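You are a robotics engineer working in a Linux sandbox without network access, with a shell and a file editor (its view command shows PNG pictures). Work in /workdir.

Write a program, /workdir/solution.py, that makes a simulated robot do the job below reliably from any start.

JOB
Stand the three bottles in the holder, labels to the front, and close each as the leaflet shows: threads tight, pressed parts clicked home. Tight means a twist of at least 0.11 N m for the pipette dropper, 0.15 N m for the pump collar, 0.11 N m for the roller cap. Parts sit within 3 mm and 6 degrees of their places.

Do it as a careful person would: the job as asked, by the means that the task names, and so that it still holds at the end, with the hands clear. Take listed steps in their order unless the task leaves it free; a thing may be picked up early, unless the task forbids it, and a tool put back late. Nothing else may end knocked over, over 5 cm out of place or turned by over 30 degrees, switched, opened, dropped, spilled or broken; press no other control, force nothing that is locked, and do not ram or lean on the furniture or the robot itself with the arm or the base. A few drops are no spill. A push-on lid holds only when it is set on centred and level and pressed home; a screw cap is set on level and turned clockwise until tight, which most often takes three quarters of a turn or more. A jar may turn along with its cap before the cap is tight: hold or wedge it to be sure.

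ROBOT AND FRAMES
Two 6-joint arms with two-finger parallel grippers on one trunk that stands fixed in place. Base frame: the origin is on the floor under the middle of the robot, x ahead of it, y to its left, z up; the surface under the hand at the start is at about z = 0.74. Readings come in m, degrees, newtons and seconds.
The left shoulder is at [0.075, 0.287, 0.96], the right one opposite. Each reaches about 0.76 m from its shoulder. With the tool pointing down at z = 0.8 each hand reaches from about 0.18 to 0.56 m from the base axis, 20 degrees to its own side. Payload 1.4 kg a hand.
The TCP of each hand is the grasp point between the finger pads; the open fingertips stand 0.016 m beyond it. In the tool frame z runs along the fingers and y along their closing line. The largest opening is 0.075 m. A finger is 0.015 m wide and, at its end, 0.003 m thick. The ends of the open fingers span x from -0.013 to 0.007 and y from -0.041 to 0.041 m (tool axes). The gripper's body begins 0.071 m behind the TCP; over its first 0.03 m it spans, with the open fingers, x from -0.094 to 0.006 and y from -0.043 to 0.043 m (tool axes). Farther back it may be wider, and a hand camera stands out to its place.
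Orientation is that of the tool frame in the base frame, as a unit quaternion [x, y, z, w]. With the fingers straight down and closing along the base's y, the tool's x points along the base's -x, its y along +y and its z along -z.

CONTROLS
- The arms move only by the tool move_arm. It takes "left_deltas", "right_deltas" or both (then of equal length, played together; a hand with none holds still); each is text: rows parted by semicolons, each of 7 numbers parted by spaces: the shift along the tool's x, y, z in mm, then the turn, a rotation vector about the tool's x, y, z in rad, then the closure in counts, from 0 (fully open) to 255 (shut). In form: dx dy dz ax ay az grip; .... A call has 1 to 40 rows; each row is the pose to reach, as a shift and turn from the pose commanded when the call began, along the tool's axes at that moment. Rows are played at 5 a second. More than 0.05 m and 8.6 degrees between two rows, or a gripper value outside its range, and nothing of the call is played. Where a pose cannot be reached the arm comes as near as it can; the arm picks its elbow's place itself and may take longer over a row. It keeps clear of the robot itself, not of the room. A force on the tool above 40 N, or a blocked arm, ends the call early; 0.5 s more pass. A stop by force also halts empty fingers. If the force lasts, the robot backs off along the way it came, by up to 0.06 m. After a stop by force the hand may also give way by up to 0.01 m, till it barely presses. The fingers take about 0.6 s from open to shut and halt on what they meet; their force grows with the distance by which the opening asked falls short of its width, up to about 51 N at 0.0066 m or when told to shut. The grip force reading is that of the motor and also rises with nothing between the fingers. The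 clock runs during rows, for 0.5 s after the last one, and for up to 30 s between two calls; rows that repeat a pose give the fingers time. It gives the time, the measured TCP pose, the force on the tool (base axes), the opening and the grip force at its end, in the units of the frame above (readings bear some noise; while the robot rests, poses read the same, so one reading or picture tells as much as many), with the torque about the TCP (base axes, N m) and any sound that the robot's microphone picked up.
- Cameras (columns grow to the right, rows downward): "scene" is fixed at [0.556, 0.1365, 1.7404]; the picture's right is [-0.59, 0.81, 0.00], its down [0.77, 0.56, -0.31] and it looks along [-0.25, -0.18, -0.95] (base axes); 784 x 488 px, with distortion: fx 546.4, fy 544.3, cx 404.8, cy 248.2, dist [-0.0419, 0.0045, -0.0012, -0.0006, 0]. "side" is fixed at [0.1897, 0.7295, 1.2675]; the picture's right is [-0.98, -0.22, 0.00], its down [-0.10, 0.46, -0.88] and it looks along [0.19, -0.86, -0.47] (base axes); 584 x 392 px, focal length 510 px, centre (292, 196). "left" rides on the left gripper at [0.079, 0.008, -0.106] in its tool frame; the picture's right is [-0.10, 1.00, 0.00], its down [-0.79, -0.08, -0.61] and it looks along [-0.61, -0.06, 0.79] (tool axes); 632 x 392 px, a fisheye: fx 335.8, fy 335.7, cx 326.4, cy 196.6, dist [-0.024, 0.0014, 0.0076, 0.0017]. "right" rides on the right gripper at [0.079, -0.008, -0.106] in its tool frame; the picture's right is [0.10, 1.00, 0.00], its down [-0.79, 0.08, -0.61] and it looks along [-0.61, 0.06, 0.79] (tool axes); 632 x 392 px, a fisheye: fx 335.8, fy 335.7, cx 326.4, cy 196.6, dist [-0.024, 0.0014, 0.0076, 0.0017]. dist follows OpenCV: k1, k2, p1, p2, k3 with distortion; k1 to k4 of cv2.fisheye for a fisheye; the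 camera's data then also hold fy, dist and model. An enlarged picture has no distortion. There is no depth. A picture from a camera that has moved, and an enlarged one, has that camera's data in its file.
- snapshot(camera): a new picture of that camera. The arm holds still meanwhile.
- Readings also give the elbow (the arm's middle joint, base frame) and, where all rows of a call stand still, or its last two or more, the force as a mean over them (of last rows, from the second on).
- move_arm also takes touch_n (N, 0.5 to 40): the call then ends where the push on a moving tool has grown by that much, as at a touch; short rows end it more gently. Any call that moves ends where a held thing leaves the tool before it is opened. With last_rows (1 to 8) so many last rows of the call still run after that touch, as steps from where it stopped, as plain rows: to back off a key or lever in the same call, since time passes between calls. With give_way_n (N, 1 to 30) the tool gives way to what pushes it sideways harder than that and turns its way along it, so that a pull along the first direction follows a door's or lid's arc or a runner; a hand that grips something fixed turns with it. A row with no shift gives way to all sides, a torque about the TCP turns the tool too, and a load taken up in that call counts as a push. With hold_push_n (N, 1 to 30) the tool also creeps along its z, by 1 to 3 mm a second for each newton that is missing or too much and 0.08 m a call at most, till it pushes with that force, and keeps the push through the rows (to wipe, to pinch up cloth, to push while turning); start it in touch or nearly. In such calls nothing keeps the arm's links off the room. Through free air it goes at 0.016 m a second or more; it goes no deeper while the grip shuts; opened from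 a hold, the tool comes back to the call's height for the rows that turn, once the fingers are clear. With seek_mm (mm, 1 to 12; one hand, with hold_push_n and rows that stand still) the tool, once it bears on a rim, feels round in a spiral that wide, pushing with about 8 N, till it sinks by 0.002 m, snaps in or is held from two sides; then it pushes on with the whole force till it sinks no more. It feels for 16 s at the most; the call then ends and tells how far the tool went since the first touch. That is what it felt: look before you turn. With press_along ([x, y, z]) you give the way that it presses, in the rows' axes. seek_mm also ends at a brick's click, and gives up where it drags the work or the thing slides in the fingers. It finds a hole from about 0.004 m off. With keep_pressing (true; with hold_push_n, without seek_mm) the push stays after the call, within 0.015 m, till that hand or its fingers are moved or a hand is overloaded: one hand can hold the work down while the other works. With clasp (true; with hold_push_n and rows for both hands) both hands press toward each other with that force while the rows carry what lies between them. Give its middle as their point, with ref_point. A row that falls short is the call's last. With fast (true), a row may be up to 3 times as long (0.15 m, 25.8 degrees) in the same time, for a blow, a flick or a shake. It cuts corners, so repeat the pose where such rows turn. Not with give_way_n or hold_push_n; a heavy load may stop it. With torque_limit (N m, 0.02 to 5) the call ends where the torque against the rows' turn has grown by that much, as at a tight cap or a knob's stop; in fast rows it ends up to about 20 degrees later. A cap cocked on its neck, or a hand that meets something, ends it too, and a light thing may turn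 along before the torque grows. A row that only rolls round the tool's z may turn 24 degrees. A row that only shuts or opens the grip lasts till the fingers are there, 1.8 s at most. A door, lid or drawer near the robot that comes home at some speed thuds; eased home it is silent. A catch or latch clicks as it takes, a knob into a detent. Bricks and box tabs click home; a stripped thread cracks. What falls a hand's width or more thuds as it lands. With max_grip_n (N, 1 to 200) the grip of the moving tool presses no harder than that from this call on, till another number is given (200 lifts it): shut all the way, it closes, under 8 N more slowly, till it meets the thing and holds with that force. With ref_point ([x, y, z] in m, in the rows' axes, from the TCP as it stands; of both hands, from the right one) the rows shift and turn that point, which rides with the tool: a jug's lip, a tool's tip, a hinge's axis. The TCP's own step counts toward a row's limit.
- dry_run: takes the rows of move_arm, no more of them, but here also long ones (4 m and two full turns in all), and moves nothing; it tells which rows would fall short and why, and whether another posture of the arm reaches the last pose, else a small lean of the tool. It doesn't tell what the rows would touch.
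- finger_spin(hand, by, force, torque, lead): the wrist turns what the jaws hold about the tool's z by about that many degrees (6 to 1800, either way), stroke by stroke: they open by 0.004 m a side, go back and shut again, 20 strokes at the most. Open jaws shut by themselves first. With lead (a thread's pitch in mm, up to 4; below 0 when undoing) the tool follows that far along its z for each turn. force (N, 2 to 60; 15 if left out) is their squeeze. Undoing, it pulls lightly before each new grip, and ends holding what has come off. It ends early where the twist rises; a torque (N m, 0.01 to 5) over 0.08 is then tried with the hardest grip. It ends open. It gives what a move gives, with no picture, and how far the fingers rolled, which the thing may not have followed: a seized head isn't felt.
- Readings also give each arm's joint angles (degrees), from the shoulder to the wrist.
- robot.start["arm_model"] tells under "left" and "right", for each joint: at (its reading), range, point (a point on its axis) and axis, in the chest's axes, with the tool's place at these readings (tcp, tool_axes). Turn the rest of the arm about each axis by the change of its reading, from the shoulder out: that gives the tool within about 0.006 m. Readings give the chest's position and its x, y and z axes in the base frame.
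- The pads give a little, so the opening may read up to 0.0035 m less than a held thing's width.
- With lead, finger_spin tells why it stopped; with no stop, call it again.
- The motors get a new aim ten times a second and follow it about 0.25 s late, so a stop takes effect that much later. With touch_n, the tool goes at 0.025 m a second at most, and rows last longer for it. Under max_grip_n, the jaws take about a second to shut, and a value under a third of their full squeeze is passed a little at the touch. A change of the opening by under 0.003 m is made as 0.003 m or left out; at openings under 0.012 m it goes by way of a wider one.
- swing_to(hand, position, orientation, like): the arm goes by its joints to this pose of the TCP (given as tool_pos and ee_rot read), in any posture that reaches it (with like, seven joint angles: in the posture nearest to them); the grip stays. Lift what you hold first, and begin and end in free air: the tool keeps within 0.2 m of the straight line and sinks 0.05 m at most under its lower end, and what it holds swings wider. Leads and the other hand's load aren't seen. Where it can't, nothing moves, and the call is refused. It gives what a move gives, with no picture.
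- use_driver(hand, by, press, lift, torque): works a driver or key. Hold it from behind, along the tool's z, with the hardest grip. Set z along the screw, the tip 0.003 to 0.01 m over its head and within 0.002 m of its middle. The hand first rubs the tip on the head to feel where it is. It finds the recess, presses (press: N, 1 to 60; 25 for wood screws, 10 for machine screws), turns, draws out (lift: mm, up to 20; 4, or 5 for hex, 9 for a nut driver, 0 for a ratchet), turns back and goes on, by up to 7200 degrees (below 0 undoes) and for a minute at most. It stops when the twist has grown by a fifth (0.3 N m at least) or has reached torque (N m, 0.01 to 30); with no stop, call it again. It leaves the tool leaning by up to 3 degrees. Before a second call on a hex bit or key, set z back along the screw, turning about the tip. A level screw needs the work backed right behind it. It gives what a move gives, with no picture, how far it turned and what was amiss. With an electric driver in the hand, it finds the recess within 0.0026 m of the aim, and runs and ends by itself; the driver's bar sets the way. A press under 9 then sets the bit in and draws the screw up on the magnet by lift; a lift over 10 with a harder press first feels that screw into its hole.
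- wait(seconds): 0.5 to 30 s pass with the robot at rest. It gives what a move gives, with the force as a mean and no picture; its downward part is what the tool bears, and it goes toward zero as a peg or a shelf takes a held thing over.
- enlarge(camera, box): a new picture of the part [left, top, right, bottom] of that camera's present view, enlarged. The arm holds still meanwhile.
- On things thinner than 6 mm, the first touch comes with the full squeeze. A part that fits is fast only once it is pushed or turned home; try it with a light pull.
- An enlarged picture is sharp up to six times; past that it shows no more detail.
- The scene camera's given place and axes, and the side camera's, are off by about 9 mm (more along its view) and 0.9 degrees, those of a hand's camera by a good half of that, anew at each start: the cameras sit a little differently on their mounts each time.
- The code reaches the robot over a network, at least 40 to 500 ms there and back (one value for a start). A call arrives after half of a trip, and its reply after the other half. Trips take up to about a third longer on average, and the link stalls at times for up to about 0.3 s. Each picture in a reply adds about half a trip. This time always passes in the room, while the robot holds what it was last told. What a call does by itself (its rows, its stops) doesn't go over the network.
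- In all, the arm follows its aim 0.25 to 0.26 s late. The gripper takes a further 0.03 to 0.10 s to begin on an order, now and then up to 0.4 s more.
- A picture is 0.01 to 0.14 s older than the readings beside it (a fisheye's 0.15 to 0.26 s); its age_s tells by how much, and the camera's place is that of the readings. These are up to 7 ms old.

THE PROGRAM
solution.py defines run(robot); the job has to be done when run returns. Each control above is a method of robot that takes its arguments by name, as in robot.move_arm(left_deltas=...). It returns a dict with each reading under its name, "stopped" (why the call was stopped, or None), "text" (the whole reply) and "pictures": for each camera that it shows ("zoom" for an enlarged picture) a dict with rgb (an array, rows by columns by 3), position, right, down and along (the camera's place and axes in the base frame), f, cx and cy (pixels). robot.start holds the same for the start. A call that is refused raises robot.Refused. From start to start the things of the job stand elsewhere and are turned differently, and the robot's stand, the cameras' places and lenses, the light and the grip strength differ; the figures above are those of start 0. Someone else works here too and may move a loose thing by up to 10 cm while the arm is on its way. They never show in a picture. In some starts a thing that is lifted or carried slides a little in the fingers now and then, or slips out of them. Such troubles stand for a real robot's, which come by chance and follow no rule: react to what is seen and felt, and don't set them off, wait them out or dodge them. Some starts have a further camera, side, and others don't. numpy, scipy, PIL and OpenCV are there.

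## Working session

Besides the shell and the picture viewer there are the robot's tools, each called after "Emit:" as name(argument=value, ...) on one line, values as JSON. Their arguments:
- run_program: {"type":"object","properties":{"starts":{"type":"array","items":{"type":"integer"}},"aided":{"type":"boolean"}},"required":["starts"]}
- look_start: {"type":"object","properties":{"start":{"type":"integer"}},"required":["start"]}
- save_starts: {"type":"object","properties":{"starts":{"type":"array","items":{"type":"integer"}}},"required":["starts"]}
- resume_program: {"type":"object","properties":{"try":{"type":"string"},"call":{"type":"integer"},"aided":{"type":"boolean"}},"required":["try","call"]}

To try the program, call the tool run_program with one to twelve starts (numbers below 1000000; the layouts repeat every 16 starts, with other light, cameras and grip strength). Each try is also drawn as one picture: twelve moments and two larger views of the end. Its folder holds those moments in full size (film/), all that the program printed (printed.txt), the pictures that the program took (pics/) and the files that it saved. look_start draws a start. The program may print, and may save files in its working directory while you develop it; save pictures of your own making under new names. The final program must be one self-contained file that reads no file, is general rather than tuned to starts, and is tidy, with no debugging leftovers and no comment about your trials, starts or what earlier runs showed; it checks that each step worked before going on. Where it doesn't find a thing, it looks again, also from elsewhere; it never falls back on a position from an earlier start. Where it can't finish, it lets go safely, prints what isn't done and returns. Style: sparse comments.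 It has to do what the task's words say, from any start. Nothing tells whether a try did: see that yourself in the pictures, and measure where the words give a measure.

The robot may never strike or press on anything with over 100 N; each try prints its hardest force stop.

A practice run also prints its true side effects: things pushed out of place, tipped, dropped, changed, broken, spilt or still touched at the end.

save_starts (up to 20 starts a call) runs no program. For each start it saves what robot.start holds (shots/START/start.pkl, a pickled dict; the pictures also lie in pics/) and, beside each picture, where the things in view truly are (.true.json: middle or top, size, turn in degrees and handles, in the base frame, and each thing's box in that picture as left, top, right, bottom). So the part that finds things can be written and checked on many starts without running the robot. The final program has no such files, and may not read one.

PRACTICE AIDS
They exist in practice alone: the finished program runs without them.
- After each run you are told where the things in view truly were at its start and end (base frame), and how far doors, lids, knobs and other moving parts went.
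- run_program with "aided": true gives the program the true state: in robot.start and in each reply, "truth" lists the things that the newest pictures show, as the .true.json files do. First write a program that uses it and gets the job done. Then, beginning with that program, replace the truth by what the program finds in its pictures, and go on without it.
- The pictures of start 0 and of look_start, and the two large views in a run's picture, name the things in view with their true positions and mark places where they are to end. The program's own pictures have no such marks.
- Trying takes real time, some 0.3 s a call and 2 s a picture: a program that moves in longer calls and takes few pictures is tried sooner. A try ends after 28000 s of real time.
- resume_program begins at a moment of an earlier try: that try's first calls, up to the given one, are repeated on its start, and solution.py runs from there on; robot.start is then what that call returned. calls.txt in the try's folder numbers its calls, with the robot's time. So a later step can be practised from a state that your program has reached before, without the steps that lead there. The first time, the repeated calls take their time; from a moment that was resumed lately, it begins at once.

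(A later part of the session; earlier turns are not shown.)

```bash
cd /workdir && wc -l src/*.py
```

```text
  180 src/a_base.py
  183 src/b_shapes.py
  192 src/c_vision.py
  173 src/d_belief.py
  180 src/e_things.py
  165 src/f_arm.py
  188 src/g_plan.py
  138 src/h_cell.py
  321 src/i_find.py
  266 src/j_hands.py
  132 src/k_job.py
 2118 total
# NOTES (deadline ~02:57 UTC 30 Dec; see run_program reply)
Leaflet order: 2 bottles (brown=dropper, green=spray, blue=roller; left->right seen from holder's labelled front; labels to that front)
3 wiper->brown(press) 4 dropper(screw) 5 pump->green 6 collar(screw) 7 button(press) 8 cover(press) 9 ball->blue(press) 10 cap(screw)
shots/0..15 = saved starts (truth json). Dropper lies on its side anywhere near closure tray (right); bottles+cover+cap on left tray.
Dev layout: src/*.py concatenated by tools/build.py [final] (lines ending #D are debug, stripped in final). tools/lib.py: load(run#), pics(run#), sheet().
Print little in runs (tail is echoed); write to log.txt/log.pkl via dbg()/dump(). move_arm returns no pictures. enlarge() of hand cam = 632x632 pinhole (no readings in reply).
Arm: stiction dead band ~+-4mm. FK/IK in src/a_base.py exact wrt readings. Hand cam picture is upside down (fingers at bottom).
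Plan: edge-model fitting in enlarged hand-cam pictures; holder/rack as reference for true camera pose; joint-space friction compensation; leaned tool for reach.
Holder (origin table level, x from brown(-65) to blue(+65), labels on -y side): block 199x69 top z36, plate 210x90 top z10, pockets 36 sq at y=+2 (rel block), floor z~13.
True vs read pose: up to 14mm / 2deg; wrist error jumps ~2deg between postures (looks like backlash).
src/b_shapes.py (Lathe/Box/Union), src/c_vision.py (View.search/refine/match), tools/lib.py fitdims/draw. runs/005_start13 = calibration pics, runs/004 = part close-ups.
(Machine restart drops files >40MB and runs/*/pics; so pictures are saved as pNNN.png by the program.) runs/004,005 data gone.
Finger (tool frame): tip z=16, front edge x=+6, tip flat x -6..5, back edge 45deg, inner faces diverge 2.3deg toward base, thick 2.5 tip/6.5 at z-11/21 at z-50.
```

```bash
cd /workdir && cat src/a_base.py src/f_arm.py
```

```text
"""Stands three show bottles in their holder and closes them as the leaflet shows."""
from contextlib import suppress

import cv2
import numpy as np
from scipy import ndimage
from scipy.linalg import block_diag
from scipy.spatial import cKDTree
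from scipy.spatial.transform import Rotation
import pickle, time, os  #D

# Lengths are in millimetres and angles in radians; poses are 4x4 matrices.
DEG = np.pi / 180
UP = np.array([0.0, 0.0, 1.0])
TABLE = 740.0
FINGERS_DOWN = np.diag([-1.0, 1.0, -1.0])

DBG = dict(text=[], pics=[], reads=[], calls=0, npic=0, draw=[])  #D
def dbg(*a):  #D
    np.set_printoptions(precision=2, suppress=True, linewidth=200)  #D
    with open('log.txt', 'a') as f: print('[%d]' % DBG['calls'], *[('%.3f' % x if isinstance(x, (float, np.floating)) else x) for x in a], file=f)  #D
def dump(kind, x):  #D
    with open('log.pkl', 'ab') as f: pickle.dump((kind, DBG['calls'], x), f)  #D


class Failed(Exception):
    """A step didn't work."""


class Lost(Failed):
    """A thing wasn't found anywhere."""


# ---------------------------------------------------------------- geometry

def rot(v):
    return cv2.Rodrigues(np.asarray(v, float).reshape(3, 1))[0]


def rotvec(R):
    return Rotation.from_matrix(R[:3, :3]).as_rotvec()


def rot_z(a):
    return rot([0, 0, a])


def pose(p=(0, 0, 0), R=None):
    T = np.eye(4)
    T[:3, 3] = p
    if R is not None:
        T[:3, :3] = R
    return T


def inv(T):
    return pose(-T[:3, :3].T @ T[:3, 3], T[:3, :3].T)


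def apply(T, P):
    return np.asarray(P, float) @ T[:3, :3].T + T[:3, 3]


def shifted(T, d):
    return pose(T[:3, 3] + d, T[:3, :3])


def raised(T, h):
    return shifted(T, h * UP)


def turned(T, v, about):
    R = rot(v)
    return pose(about - R @ about, R) @ T


def between(A, B, s):
    v = rotvec(B[:3, :3] @ A[:3, :3].T)
    return pose(A[:3, 3] + s * (B[:3, 3] - A[:3, 3]), rot(s * v) @ A[:3, :3])


def twist(T):
    return np.r_[T[:3, 3], rotvec(T)]


def from_twist(x):
    return pose(x[:3], rot(x[3:]))


def adjoint(T):
    A = np.zeros((6, 6))
    A[:3, :3] = A[3:, 3:] = T[:3, :3]
    A[:3, 3:] = np.cross(T[:3, 3], T[:3, :3].T).T
    return A


def norm(v):
    return float(np.linalg.norm(v))


def unit(v):
    v = np.asarray(v, float)
    return v / np.maximum(np.linalg.norm(v, axis=-1, keepdims=True), 1e-12)


def wrap(a):
    return (a + np.pi) % (2 * np.pi) - np.pi


def bearing(v):
    return float(np.arctan2(v[1], v[0]))


def tool_pose(p, heading, lean=0.0):
    """Fingers down, the camera looking along heading; lean swings the fingertips that way."""
    return pose(p, rot_z(heading) @ rot([0, -lean, 0]) @ FINGERS_DOWN)


# ---------------------------------------------------------------- kinematics

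class Chain:
    """One arm: base yaw, three pitch joints, wrist yaw and roll, with the same signs for both arms."""

    def __init__(self, model, chest):
        live = [i for i, a in enumerate(model["axis"]) if any(a)]
        self.live = live
        self.zero = np.array([0, 0, 90, 90, 90, 0]) * DEG
        at = np.array(model["at"])[live] * DEG
        self.points = (np.array(model["point"])[live] + chest) * 1000
        self.axes = unit(np.array(model["axis"])[live])
        self.rest = pose((np.array(model["tcp"]) + chest) * 1000, np.array(model["tool_axes"]).T)
        rest, self.points, axes = self.frames(self.zero - at)
        self.rest = pose(rest[:3, 3], FINGERS_DOWN)
        self.sign = np.sign(axes.sum(1))
        self.axes = np.abs(np.round(axes))
        ends = (np.array(model["range"])[live] * DEG - self.zero[:, None]) * self.sign[:, None]
        self.low, self.high = ends.min(1), ends.max(1)
        self.base = self.points[0]

    def joints(self, reading):
        return (np.array(reading)[self.live] * DEG - self.zero) * self.sign

    def frames(self, q):
        T, points, axes = np.eye(4), [], []
        for p, a, angle in zip(self.points, self.axes, q):
            points.append(apply(T, p))
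            axes.append(T[:3, :3] @ a)
            R = rot(a * angle)
            T = T @ pose(p - R @ p, R)
        return T @ self.rest, np.array(points), np.array(axes)

    def fk(self, q):
        return self.frames(q)[0]

    def jacobian(self, q):
        T, points, axes = self.frames(q)
        return np.vstack([np.cross(axes, T[:3, 3] - points).T, axes.T])

    def ik(self, T):
        P = self.points
        wrist0 = np.array([P[5, 0], P[5, 1], P[4, 2]])
        wrist = apply(T @ inv(self.rest), wrist0) - P[0]
        yaw = bearing(wrist)
        R = rot_z(-yaw) @ T[:3, :3] @ FINGERS_DOWN
        pitch, side = np.arctan2(R[0, 2], R[2, 2]), -np.arcsin(np.clip(R[1, 2], -1, 1))
        roll = np.arctan2(R[1, 0], R[1, 1])
        d = rot_z(-yaw) @ wrist + P[0] - rot([0, pitch, 0]) @ (wrist0 - P[3]) - P[1]
        upper, fore = P[2] - P[1], P[3] - P[2]
        a, b = norm(upper), norm(fore)
        c = (d[0] ** 2 + d[2] ** 2 - a * a - b * b) / (2 * a * b)
        if abs(c) > 1:
            return None
        bend = np.arccos(c)
        shoulder = np.arctan2(d[0], d[2]) - np.arctan2(b * np.sin(bend), a + b * c)
        elbow = bend - np.arctan2(fore[0], fore[2])
        return np.array([yaw, shoulder, elbow, pitch - shoulder - elbow, side, roll])

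    def room(self, q):
        """How far the joints are from their ends and the elbow from being stretched."""
        return float(min((q - self.low).min(), (self.high - q).min(), q[2] + 62 * DEG))
# ---------------------------------------------------------------- the arms

# Half the width of each joint's dead band, and each joint's stiffness in N mm per radian.
FRICTION = np.array([0.35, 1.2, 1.0, 0.8, 0.6, 0.65]) * DEG
STIFFNESS = np.array([80.0, 80.0, 80.0, 10.0, 10.0, 10.0]) * 1000
LEAD = np.array([0.35, 1.45, 0.95, 1.0, 0.7, 0.65]) * DEG
SHOULDER_ONLY = np.eye(6)[1]
WIDEST = 75.0


class Arm:
    """One arm. Its moves are lists of joint angles, as read; the belief says where those truly put the hand."""

    def __init__(self, cell, side, start):
        self.cell, self.side = cell, side
        self.chain = Chain(start["arm_model"][side], np.array(start["chest position"]))
        self.lens = start["pictures"][side]
        self.joints = Joints(cell.belief, self.chain, self.angles(start))
        self.mount = inv(self.chain.fk(self.q)) @ camera_pose(self.lens)
        self.tool = Frame(cell.belief, self.joints, np.eye(4), doubt(0.5, 0.7, 0.3, 0.3))
        self.tool.size = Size(cell.belief, 0.004)
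        self.camera = Frame(cell.belief, self.tool, self.mount, doubt(4.5, 6.5, 0.7, 0.7))
        self.width = start[side + "_width"] * 1000
        self.opening = WIDEST
        self.aim = None
        self.sag = np.array([0, 0.2, 0.2, 0, 0, 0]) * DEG
        self.drift = {False: np.zeros(6), True: np.zeros(6)}
        self.grasp = None
        self.knows_fingers = False

    @property
    def q(self):
        return self.joints.q

    @property
    def held(self):
        return self.grasp and self.grasp.part

    def angles(self, reply):
        """The joint readings, sharpened by the tool's reading."""
        q = self.chain.joints(reply[self.side + "_joint angles"])
        T, J = self.chain.fk(q), self.chain.jacobian(q)
        R = Rotation.from_quat(reply[self.side + "_ee_rot"]).as_matrix()
        off = np.r_[np.array(reply[self.side + "_tool_pos"]) * 1000 - T[:3, 3], rotvec(R @ T[:3, :3].T)]
        JW = J.T / np.repeat([0.07, 0.0008], 3) ** 2
        return q + np.linalg.solve(JW @ J + np.eye(6) / (0.035 * DEG) ** 2, JW @ off)

    def note(self, reply):
        q = self.angles(reply)
        self.joints.moved_to(q, 0.03 * (np.abs(q - self.q).max() > 0.2 * DEG))
        self.width = reply[self.side + "_width"] * 1000
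        self.force = np.array(reply[self.side + "_force"], float)
        self.torque = np.array(reply[self.side + "_wrist_torque"], float)

    def solve(self, T):
        """The joint readings at which the tool is truly at T."""
        q = self.chain.ik(inv(self.joints.origin()) @ T @ inv(self.tool.local))
        return None if q is None else q - self.joints.offsets()

    def reach(self, T):
        q = self.solve(T)
        if q is None or self.chain.room(q) < -6 * DEG:
            raise Failed("the %s arm can't reach" % self.side)
        return q

    def tool_at(self, q):
        return self.joints.origin() @ self.chain.fk(q + self.joints.offsets()) @ self.tool.local

    def take_aim(self):
        """Rows count from the pose last commanded, which is unknown at the start and after a stop."""
        T = self.chain.fk(self.q)
        self.aim = self.q
        with suppress(Failed):
            self.cell.call("swing_to", hand=self.side, position=list(T[:3, 3] / 1000),
                           orientation=list(Rotation.from_matrix(T[:3, :3]).as_quat()))

    def play(self, aims, openings=None, **options):
        """Sends the motors through the aims, a row each, with more rows where a step is too long."""
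        if self.aim is None:
            self.take_aim()
        rows, last = [], self.aim
        for q, opening in zip(aims, openings or [self.opening] * len(aims)):
            step = twist(inv(self.chain.fk(last)) @ self.chain.fk(q))
            n = int(max(norm(step[:3]) / 47, norm(step[3:]) / (8.2 * DEG)) / (3 if options.get("fast") else 1)) + 1
            rows += [(last + (q - last) * (i + 1) / n, opening) for i in range(n)]
            last = q
        for first in range(0, len(rows), 40):
            back, text = inv(self.chain.fk(self.aim)), []
            for q, self.opening in rows[first:first + 40]:
                closure = round(255 * (1 - self.opening / WIDEST))
                text.append("%.3f %.3f %.3f %.6f %.6f %.6f %d" % (*twist(back @ self.chain.fk(q)), closure))
            self.aim = q
            reply = self.cell.call("move_arm", **{self.side + "_deltas": "; ".join(text)}, **options)
            dump('move', (self.side, np.array([r[0] for r in rows[first:first + 40]]), self.q, self.force, self.torque, self.width, options, reply['stopped']))  #D
            if reply["stopped"]:
                self.aim = None
                raise Failed("the %s arm was stopped: %s" % (self.side, reply["stopped"]))

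    def led(self, path):
        """Aims that run ahead of each moving joint by its friction."""
        at, aim, aims = self.q, self.q, []
        for q in path:
            moves = np.abs(q - at) > 0.15 * DEG
            aim = np.where(moves, q + LEAD * np.sign(q - at), aim)
            at = np.where(moves, q, at)
            aims.append(aim - self.sag)
        return aims

    def follow(self, path, **options):
        aims = self.led(path)
        if aims:
            self.play(aims + aims[-1:], **options)

    def settle(self, q, whole):
        """Rocks the wrist, or the whole arm, about q less and less, so that the joints stop amid their dead bands."""
        rocking = FRICTION * [0, whole, -whole, -1, 1, 0]
        sizes = np.linspace(3.8, 1.3, 20) if whole else np.linspace(3.0, 1.05, 14)
        middle = q - self.sag - self.drift[whole]
        self.play([middle + size * (-1) ** i * rocking for i, size in enumerate([*sizes, 0, 0])], fast=True)
        self.joints.moved_to(self.q, 0.4 * (rocking != 0))
        self.drift[whole] += 0.6 * np.clip(self.q - q, -0.7 * DEG, 0.7 * DEG) * (rocking != 0)
        dbg('  settle', whole, (self.q - q) / DEG)  #D

    def nudged(self, point, target, free):
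        """Joint angles that bring a point of the tool to the target, or to its height, by some joints only."""
        q = self.q.copy()
        for _ in range(4):
            at = apply(self.tool_at(q), point)
            J = np.array([apply(self.tool_at(q + 1e-4 * np.eye(6)[j]), point) - at for j in free]).T / 1e-4
            q[free] += np.linalg.lstsq(J[-len(free):], (target - at)[-len(free):], rcond=0.02)[0]
        return q

    def steps(self, a, b, step):
        """Joint angles evenly between two postures."""
        x = twist(inv(self.chain.fk(a)) @ self.chain.fk(b))
        n = int(max(norm(x[:3]) / step, norm(x[3:]) / (7.5 * DEG)) + 0.9)
        return [a + (b - a) * (i + 1) / n for i in range(n)]

    def line(self, T, step=12.0):
        """Joint angles along the straight way to T."""
        A = self.tool.pose()
        x = twist(inv(A) @ T)
        n = int(max(norm(x[:3]) / step, norm(x[3:]) / (6 * DEG))) + 1
        return [self.reach(between(A, T, (i + 1) / n)) for i in range(n)]

    def load(self, q, force, torque=(0, 0, 0)):
        """How far the aims have to lie beyond q for the tool to push so."""
        return self.chain.jacobian(q).T @ np.r_[force, 1000 * np.asarray(torque, float)] / STIFFNESS

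    def picture(self, point, span):
        """An enlarged picture that is about span wide at the point."""
        x, y, z = apply(inv(self.camera.pose()), point)
        size = np.array(self.lens["rgb"].shape[1::-1])
        angle = np.arctan2(np.hypot(x, y), z)
        bent = angle * (1 + np.polyval([*self.lens["dist"][::-1], 0], angle ** 2))
        middle = self.lens["f"] * bent * unit([x, y]) + [self.lens["cx"], self.lens["cy"]]
        share = np.clip(2 * self.lens["f"] * np.arctan(span / 2 / norm([x, y, z])) / size[0], 1 / 6, 0.75)
        half = size * share / 2
        middle = np.clip(middle, [half[0], 8], size - [half[0], 8])
        half[1] = min(half[1], middle[1], size[1] - middle[1])
        reply = self.cell.call("enlarge", camera=self.side, box=[int(v) for v in (*(middle - half), *(middle + half))])
        q = self.chain.ik(camera_pose(reply["pictures"]["zoom"]) @ inv(self.mount))
        if q is not None and np.abs(q - self.q).max() < 1.5 * DEG:
            self.joints.moved_to(q)
        return as_view(reply["pictures"]["zoom"])
```

```bash
cd /workdir && cat src/b_shapes.py src/d_belief.py
```

```text
# ---------------------------------------------------------------- solids
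# A solid gives the points and tangents of the edges that an eye may see, and tells what lies in it.

def line_points(a, b, step, trim=0.0):
    a, b = np.asarray(a, float), np.asarray(b, float)
    length = norm(b - a)
    n = max(1, int(round(length / step)))
    s = trim + (np.arange(n) + 0.5) / n * (length - 2 * trim)
    t = (b - a) / length
    return a + s[:, None] * t, np.tile(t, (n, 1))


def stacked(pieces):
    pieces = list(pieces) or [(np.zeros((0, 3)), np.zeros((0, 3)))]
    return np.vstack([p for p, _ in pieces]), np.vstack([t for _, t in pieces])


def bounds(solid):
    """The middle and the radius of a ball round the solid."""
    if not hasattr(solid, "ball"):
        hull = solid.hull()
        middle = (hull.min(0) + hull.max(0)) / 2
        solid.ball = middle, float(np.linalg.norm(hull - middle, axis=1).max())
    return solid.ball


class Lathe:
    """A solid of revolution. Its outline is (r, z) pairs, anticlockwise; a third entry marks a smooth corner."""

    def __init__(self, *outline):
        self.rz = np.array([p[:2] for p in outline], float)
        self.smooth = [len(p) > 2 for p in outline]
        d = np.roll(self.rz, -1, 0) - self.rz
        self.normals = unit(np.c_[d[:, 1], -d[:, 0]])
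        self.foot = self.rz[:, 1].min() - 1
        cells = np.round((self.rz - [0, self.foot]) * 10).astype(np.int32)
        grid = np.zeros(cells.max(0)[::-1] + 10, np.uint8)
        cv2.fillPoly(grid, [cells], 1)
        self.grid = cv2.erode(grid, np.ones((5, 5), np.uint8)) > 0

    def inside(self, P):
        i = np.clip((P[..., 2] - self.foot) * 10 + 0.5, 0, self.grid.shape[0] - 1).astype(int)
        j = np.clip(np.hypot(P[..., 0], P[..., 1]) * 10 + 0.5, 0, self.grid.shape[1] - 1).astype(int)
        return self.grid[i, j]

    def edges(self, eye, step):
        out, away, toward = [], norm(eye[:2]) + 1e-9, bearing(eye)
        for i, (r, z) in enumerate(self.rz):
            if r > 0:
                n = max(10, int(2 * np.pi * r / step))
                a = toward + (np.arange(n) + 0.5) * 2 * np.pi / n
                if self.smooth[i]:
                    facing = [nr * (away * np.cos(a - toward) - r) + nz * (eye[2] - z)
                              for nr, nz in (self.normals[i - 1], self.normals[i])]
                    a = a[facing[0] * facing[1] < 0]
                out.append((np.c_[r * np.cos(a), r * np.sin(a), z + 0 * a], np.c_[-np.sin(a), np.cos(a), 0 * a]))
            nr, nz = self.normals[i]
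            r2, z2 = self.rz[(i + 1) % len(self.rz)]
            c = (nr * r - nz * (eye[2] - z)) / (nr * away) if nr > 0.1 else 2
            if abs(c) < 1 and np.hypot(r2 - r, z2 - z) > 0.5 * step:
                for a in toward + np.arccos(c) * np.array([-1, 1]):
                    out.append(line_points([r * np.cos(a), r * np.sin(a), z],
                                           [r2 * np.cos(a), r2 * np.sin(a), z2], step))
        return stacked(out)

    def hull(self):
        a = np.arange(12) * np.pi / 6
        return np.vstack([np.c_[r * np.cos(a), r * np.sin(a), z + 0 * a] for r, z in self.rz])

    def skin(self):
        rings = []
        for a, b in zip(self.rz, np.roll(self.rz, -1, 0)):
            for r, z in np.linspace(a, b, int(norm(b - a) / 5) + 1, endpoint=False):
                t = np.linspace(0, 2 * np.pi, int(1.5 * r) + 1, endpoint=False)
                rings.append(np.c_[r * np.cos(t), r * np.sin(t), z + 0 * t])
        return np.vstack(rings)


class Box:
    """A box; with rounded edges only its outline is seen."""

    def __init__(self, low, high, radius=0.0):
        self.middle = (np.array(low, float) + high) / 2
        self.half = np.array(high, float) - self.middle - radius
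        self.radius = radius

    def depth(self, P):
        d = np.abs(P - self.middle) - self.half
        if not self.radius:
            return -d.max(-1)
        return self.radius - np.linalg.norm(np.maximum(d, 0), axis=-1)

    def inside(self, P):
        return self.depth(P) > 0.1

    def edges(self, eye, step):
        out, axes = [], np.eye(3)
        for k in np.flatnonzero(self.half > 0.5):
            i, j = (k + 1) % 3, (k + 2) % 3
            for si, sj in ((1, 1), (1, -1), (-1, 1), (-1, -1)):
                if (si < 0 and not self.half[i]) or (sj < 0 and not self.half[j]):
                    continue
                p = self.middle + si * self.half[i] * axes[i] + sj * self.half[j] * axes[j]
                if self.radius:
                    v = eye - p
                    turn = np.arccos(min(1.0, self.radius / np.hypot(v[i], v[j])))
                    a = wrap(np.arctan2(sj * v[j], si * v[i]) + np.array([-turn, turn]))
                    a = a[(a >= 0) & (a <= np.pi / 2)]
                    if not len(a):
                        continue
                    p = p + self.radius * (si * np.cos(a[0]) * axes[i] + sj * np.sin(a[0]) * axes[j])
                out.append(line_points(p - self.half[k] * axes[k], p + self.half[k] * axes[k], step, 0.4))
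        return stacked(out)

    def hull(self):
        signs = np.array([[x, y, z] for x in (-1, 1) for y in (-1, 1) for z in (-1, 1)])
        return self.middle + signs * (self.half + self.radius)

    def skin(self):
        half = self.half + self.radius
        P = np.stack(np.meshgrid(*(np.linspace(-1, 1, int(h / 4) + 2) for h in half)), -1).reshape(-1, 3)
        return self.middle + P[np.abs(P).max(1) == 1] * half


class Union:
    """Solids, each at a pose of its own if one is given, less some box-shaped hollows."""

    def __init__(self, *members, hollows=()):
        self.members = [m if isinstance(m, tuple) else (m, np.eye(4)) for m in members]
        self.hollows = hollows

    def inside(self, P):
        hit = np.zeros(P.shape[:-1], bool)
        for solid, T in self.members:
            hit |= solid.inside(apply(inv(T), P))
        for hollow in self.hollows:
            hit &= hollow.depth(P) < -0.1
        return hit

    def edges(self, eye, step):
        out = [hollow.edges(eye, step) for hollow in self.hollows]
        for solid, T in self.members:
            P, t = solid.edges(apply(inv(T), eye), step)
            out.append((apply(T, P), t @ T[:3, :3].T))
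        return stacked(out)

    def hull(self):
        return np.vstack([apply(T, solid.hull()) for solid, T in self.members])

    def skin(self):
        return np.vstack([apply(T, solid.skin()) for solid, T in self.members])


class Fingers:
    """Both fingers in the tool's frame, at an opening."""

    # Corners of one finger, with y counted from its tip's inner face.
    OUTER = np.array([[6.12, 3.11, 14.28], [6.12, 7.82, -12.04], [6.12, 24.03, -51.0]])
    BACK = np.array([[-13.46, -0.1, 6.12], [-47.12, 1.96, -30.6]])
    TIP = np.array([[6.12, 0.0, 15.81], [6.12, 2.55, 15.81]])

    def __init__(self, width, margin=0.0):
        self.margin = margin
        self.width = 1.02 * width

    def inside(self, P):
        x, y, z = P[..., 0], np.abs(P[..., 1]) - self.width / 2, P[..., 2]
        outer = np.interp(z, self.OUTER[::-1, 2], self.OUTER[::-1, 1])
        inner = np.interp(z, self.BACK[::-1, 2], self.BACK[::-1, 1])
        back = np.interp(z, [-55, -30, 16], [-94, -48, -6])
        m = self.margin - 0.3
        finger = (y > inner - min(m, 0.1)) & (y < outer + m) & (x > back - 1.4 * m) & (z < self.TIP[0, 2] + m)
        body = (z < -60 + m) & (x > -94 - m) & (np.abs(P[..., 1]) < np.maximum(43, self.width / 2 + 22) + m)
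        return (finger | body) & (x < self.OUTER[0, 0] + m)

    def edges(self, eye, step):
        lines = [self.OUTER[:2], self.OUTER[1:], self.BACK, self.TIP]
        gap = np.array([0, self.width / 2, 0])
        return stacked(line_points((a + gap) * [1, s, 1], (b + gap) * [1, s, 1], step * share, trim)
                       for (a, b), share, trim in zip(lines, (1, 1.5, 2, 0.15), (2, 3, 2, 0.7)) for s in (-1, 1))

    def hull(self):
        return Box([-46, -self.width / 2 - 24, -50], [6, self.width / 2 + 24, 16]).hull()
# ---------------------------------------------------------------- keeping track

def doubt(xy, z, tilt, yaw):
    """The covariance of a pose in its own frame, from millimetres and degrees."""
    return np.diag(np.array([xy, xy, z, tilt * DEG, tilt * DEG, yaw * DEG]) ** 2)


def about(T, point, cov):
    """A covariance that is given in the room's axes at a point, as one of the pose T."""
    A = adjoint(inv(T) @ pose(point))
    return A @ cov @ A.T


class Belief:
    """One Kalman filter over the poses of the arms, their cameras and the things."""

    def __init__(self):
        self.frames = []
        self.cov = np.zeros((0, 0))
        self.room = Frame(self, None, np.eye(4), np.zeros((6, 6)))

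    def add(self, frame, cov):
        self.frames.append(frame)
        self.cov = block_diag(self.cov, cov)
        return slice(len(self.cov) - len(cov), len(self.cov))

    def relative(self, a, b):
        """The pose of b in a, its derivative by the state, and its covariance."""
        T = b.pose()
        H = adjoint(inv(T)) @ (b.jacobian() - a.jacobian())
        return inv(a.pose()) @ T, H, H @ self.cov @ H.T

    def update(self, H, info, pull):
        gain = self.cov @ H.T @ np.linalg.inv(np.eye(len(H)) + info @ H @ self.cov @ H.T)
        self.cov = self.cov - gain @ info @ H @ self.cov
        self.cov = (self.cov + self.cov.T) / 2
        step = gain @ pull
        for frame in self.frames:
            frame.correct(step[frame.at])

    def assume(self, H, residual, sigma):
        info = np.diag(1 / np.square(sigma))
        self.update(H, info, info @ residual)


class Frame:
    """An uncertain pose that rides on a parent."""

    def __init__(self, belief, parent, local, cov):
        self.belief, self.parent, self.local = belief, parent, local
        self.at = belief.add(self, cov)

    def pose(self):
        return self.local if self.parent is None else self.parent.pose() @ self.local

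    def place(self):
        return self.pose()[:3, 3]

    def jacobian(self):
        J = np.zeros((6, len(self.belief.cov))) if self.parent is None else self.parent.jacobian()
        J[:, self.at] += adjoint(self.pose())
        return J

    def correct(self, step):
        self.local = self.local @ from_twist(step)

    def loosen(self, cov):
        self.belief.cov[self.at, self.at] += cov

    def put(self, parent, local, cov):
        self.parent, self.local = parent, local
        self.belief.cov[self.at] = self.belief.cov[:, self.at] = 0
        self.loosen(cov)

    def attach(self, parent):
        """Changes the parent and keeps all that is known."""
        self.local, H, _ = self.belief.relative(parent, self)
        self.parent = parent
        A = np.eye(len(self.belief.cov))
        A[self.at] = H
        self.belief.cov = A @ self.belief.cov @ A.T

    def rename_axes(self, R):
        self.local, A = self.local @ pose(R=R), np.eye(len(self.belief.cov))
        A[self.at, self.at] = adjoint(pose(R=R.T))
        self.belief.cov = A @ self.belief.cov @ A.T


class Size:
    """By what share something looks bigger than its solid. One picture can't tell that from its being nearer."""

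    def __init__(self, belief, sigma):
        self.share = 0.0
        self.at = belief.add(self, np.array([[sigma ** 2]]))

    def correct(self, step):
        self.share += step[0]


class Joints(Frame):
    """An arm's end. Each joint is read off by a lasting error and by one that wanders as the arm moves."""

    LASTING = np.array([1.2, 1.2, 1.2, 2.0, 2.0, 2.0]) * DEG
    WANDERING = np.array([0.13, 0.12, 0.12, 0.3, 0.45, 0.3]) * DEG
    JOLT = np.diag(np.r_[np.zeros(6), 3 * WANDERING] ** 2)

    def __init__(self, belief, chain, q):
        self.chain, self.q, self.errors = chain, q, np.zeros(12)
        self.foot = Frame(belief, belief.room, pose(chain.base), doubt(2, 3, 0.3, 0.3))
        super().__init__(belief, self.foot, None, np.diag(np.r_[self.LASTING, self.WANDERING] ** 2))

    def origin(self):
        return self.foot.pose() @ pose(-self.chain.base)

    def offsets(self):
        return self.errors[:6] + self.errors[6:]

    def pose(self):
        return self.origin() @ self.chain.fk(self.q + self.offsets())

    def jacobian(self):
        _, points, axes = self.chain.frames(self.q + self.offsets())
        J = self.foot.jacobian()
        J[:, self.at] = np.tile(adjoint(self.origin()) @ np.c_[np.cross(points, axes), axes].T, 2)
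        return J

    def correct(self, step):
        self.errors = self.errors + step

    def moved_to(self, q, jolt=0.0):
        keep = np.exp(-norm(q - self.q) / 0.7 - np.abs(q - self.q) / (8 * DEG) - jolt)
        loose, cov = slice(self.at.start + 6, self.at.stop), self.belief.cov
        cov[loose] *= keep[:, None]
        cov[:, loose] *= keep
        cov[loose, loose] += np.diag((1 - keep ** 2) * self.WANDERING ** 2)
        self.errors[6:] *= keep
        self.q = q


class Sighting:
    """What a picture shows of a solid where its frame is thought to be. Slips are frames that may have moved
    unseen, each with a covariance."""

    def __init__(self, view, camera, frame, solid, blockers=(), slips=()):
        self.frame, self.slips, self.support, self.surprise = frame, slips, 0.0, 0.0
        T, H, _ = frame.belief.relative(camera, frame)
        H[:3, frame.size.at] += inv(T)[:3, 3:]
        T[:3, 3] /= 1 + frame.size.share
        cov = H @ frame.belief.cov @ H.T + doubt(0.1, 0.1, 0.1, 0.1)
        cov += sum(H[:, slipped.at] @ slip @ H[:, slipped.at].T for slipped, slip in slips)
        middle, radius = bounds(solid)
        centre = apply(T, middle)
        if centre[2] < 30 or not view.shows(view.project(centre), -radius * view.f / centre[2] / 2):
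            return
        self.fit = fit = view.search(solid, T, cov, blockers)
        ray, pixel = unit(centre) @ T[:3, :3], centre[2] / view.f
        floor = doubt(0.2 * pixel, 0.2 * pixel, *[np.hypot(0.25 * pixel / radius / DEG, 0.08)] * 2)
        floor[:3, :3] += np.outer(ray, ray) * (norm(centre) * (0.25 * pixel / radius + 0.0008)) ** 2
        A, prior = adjoint(pose(middle)), np.linalg.inv(cov)
        soften = np.linalg.inv(np.eye(6) + fit.info @ A @ floor @ A.T)
        info, pull = soften @ fit.info, soften @ (fit.info + prior / 2) @ twist(inv(T) @ fit.T)
        step = np.linalg.solve(prior + info, pull)
        self.surprise, self.lesson = np.sqrt(step @ prior @ step), (H, info, pull)
        if fit.count >= (45 if slips else 15) and self.surprise < 7:
            self.support = fit.support
        self.note = ('  fit', getattr(frame, 'name', 'fingers'), 'SLIP' * bool(slips), 'sup %.2f weak %.2f n %d surprise %.1f' % (fit.support, fit.weakest, fit.count, self.surprise), np.r_[step[:3], step[3:] / DEG], 'size %.1f%%' % (100 * frame.size.share))  #D
        self.drawn = [solid, fit.T, False, blockers]; DBG['draw'].append(self.drawn)  #D

    def learn(self):
        self.drawn[2] = True; dbg(*self.note)  #D
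        for slipped, slip in self.slips:
            slipped.loosen(slip)
        self.frame.belief.update(*self.lesson)
```

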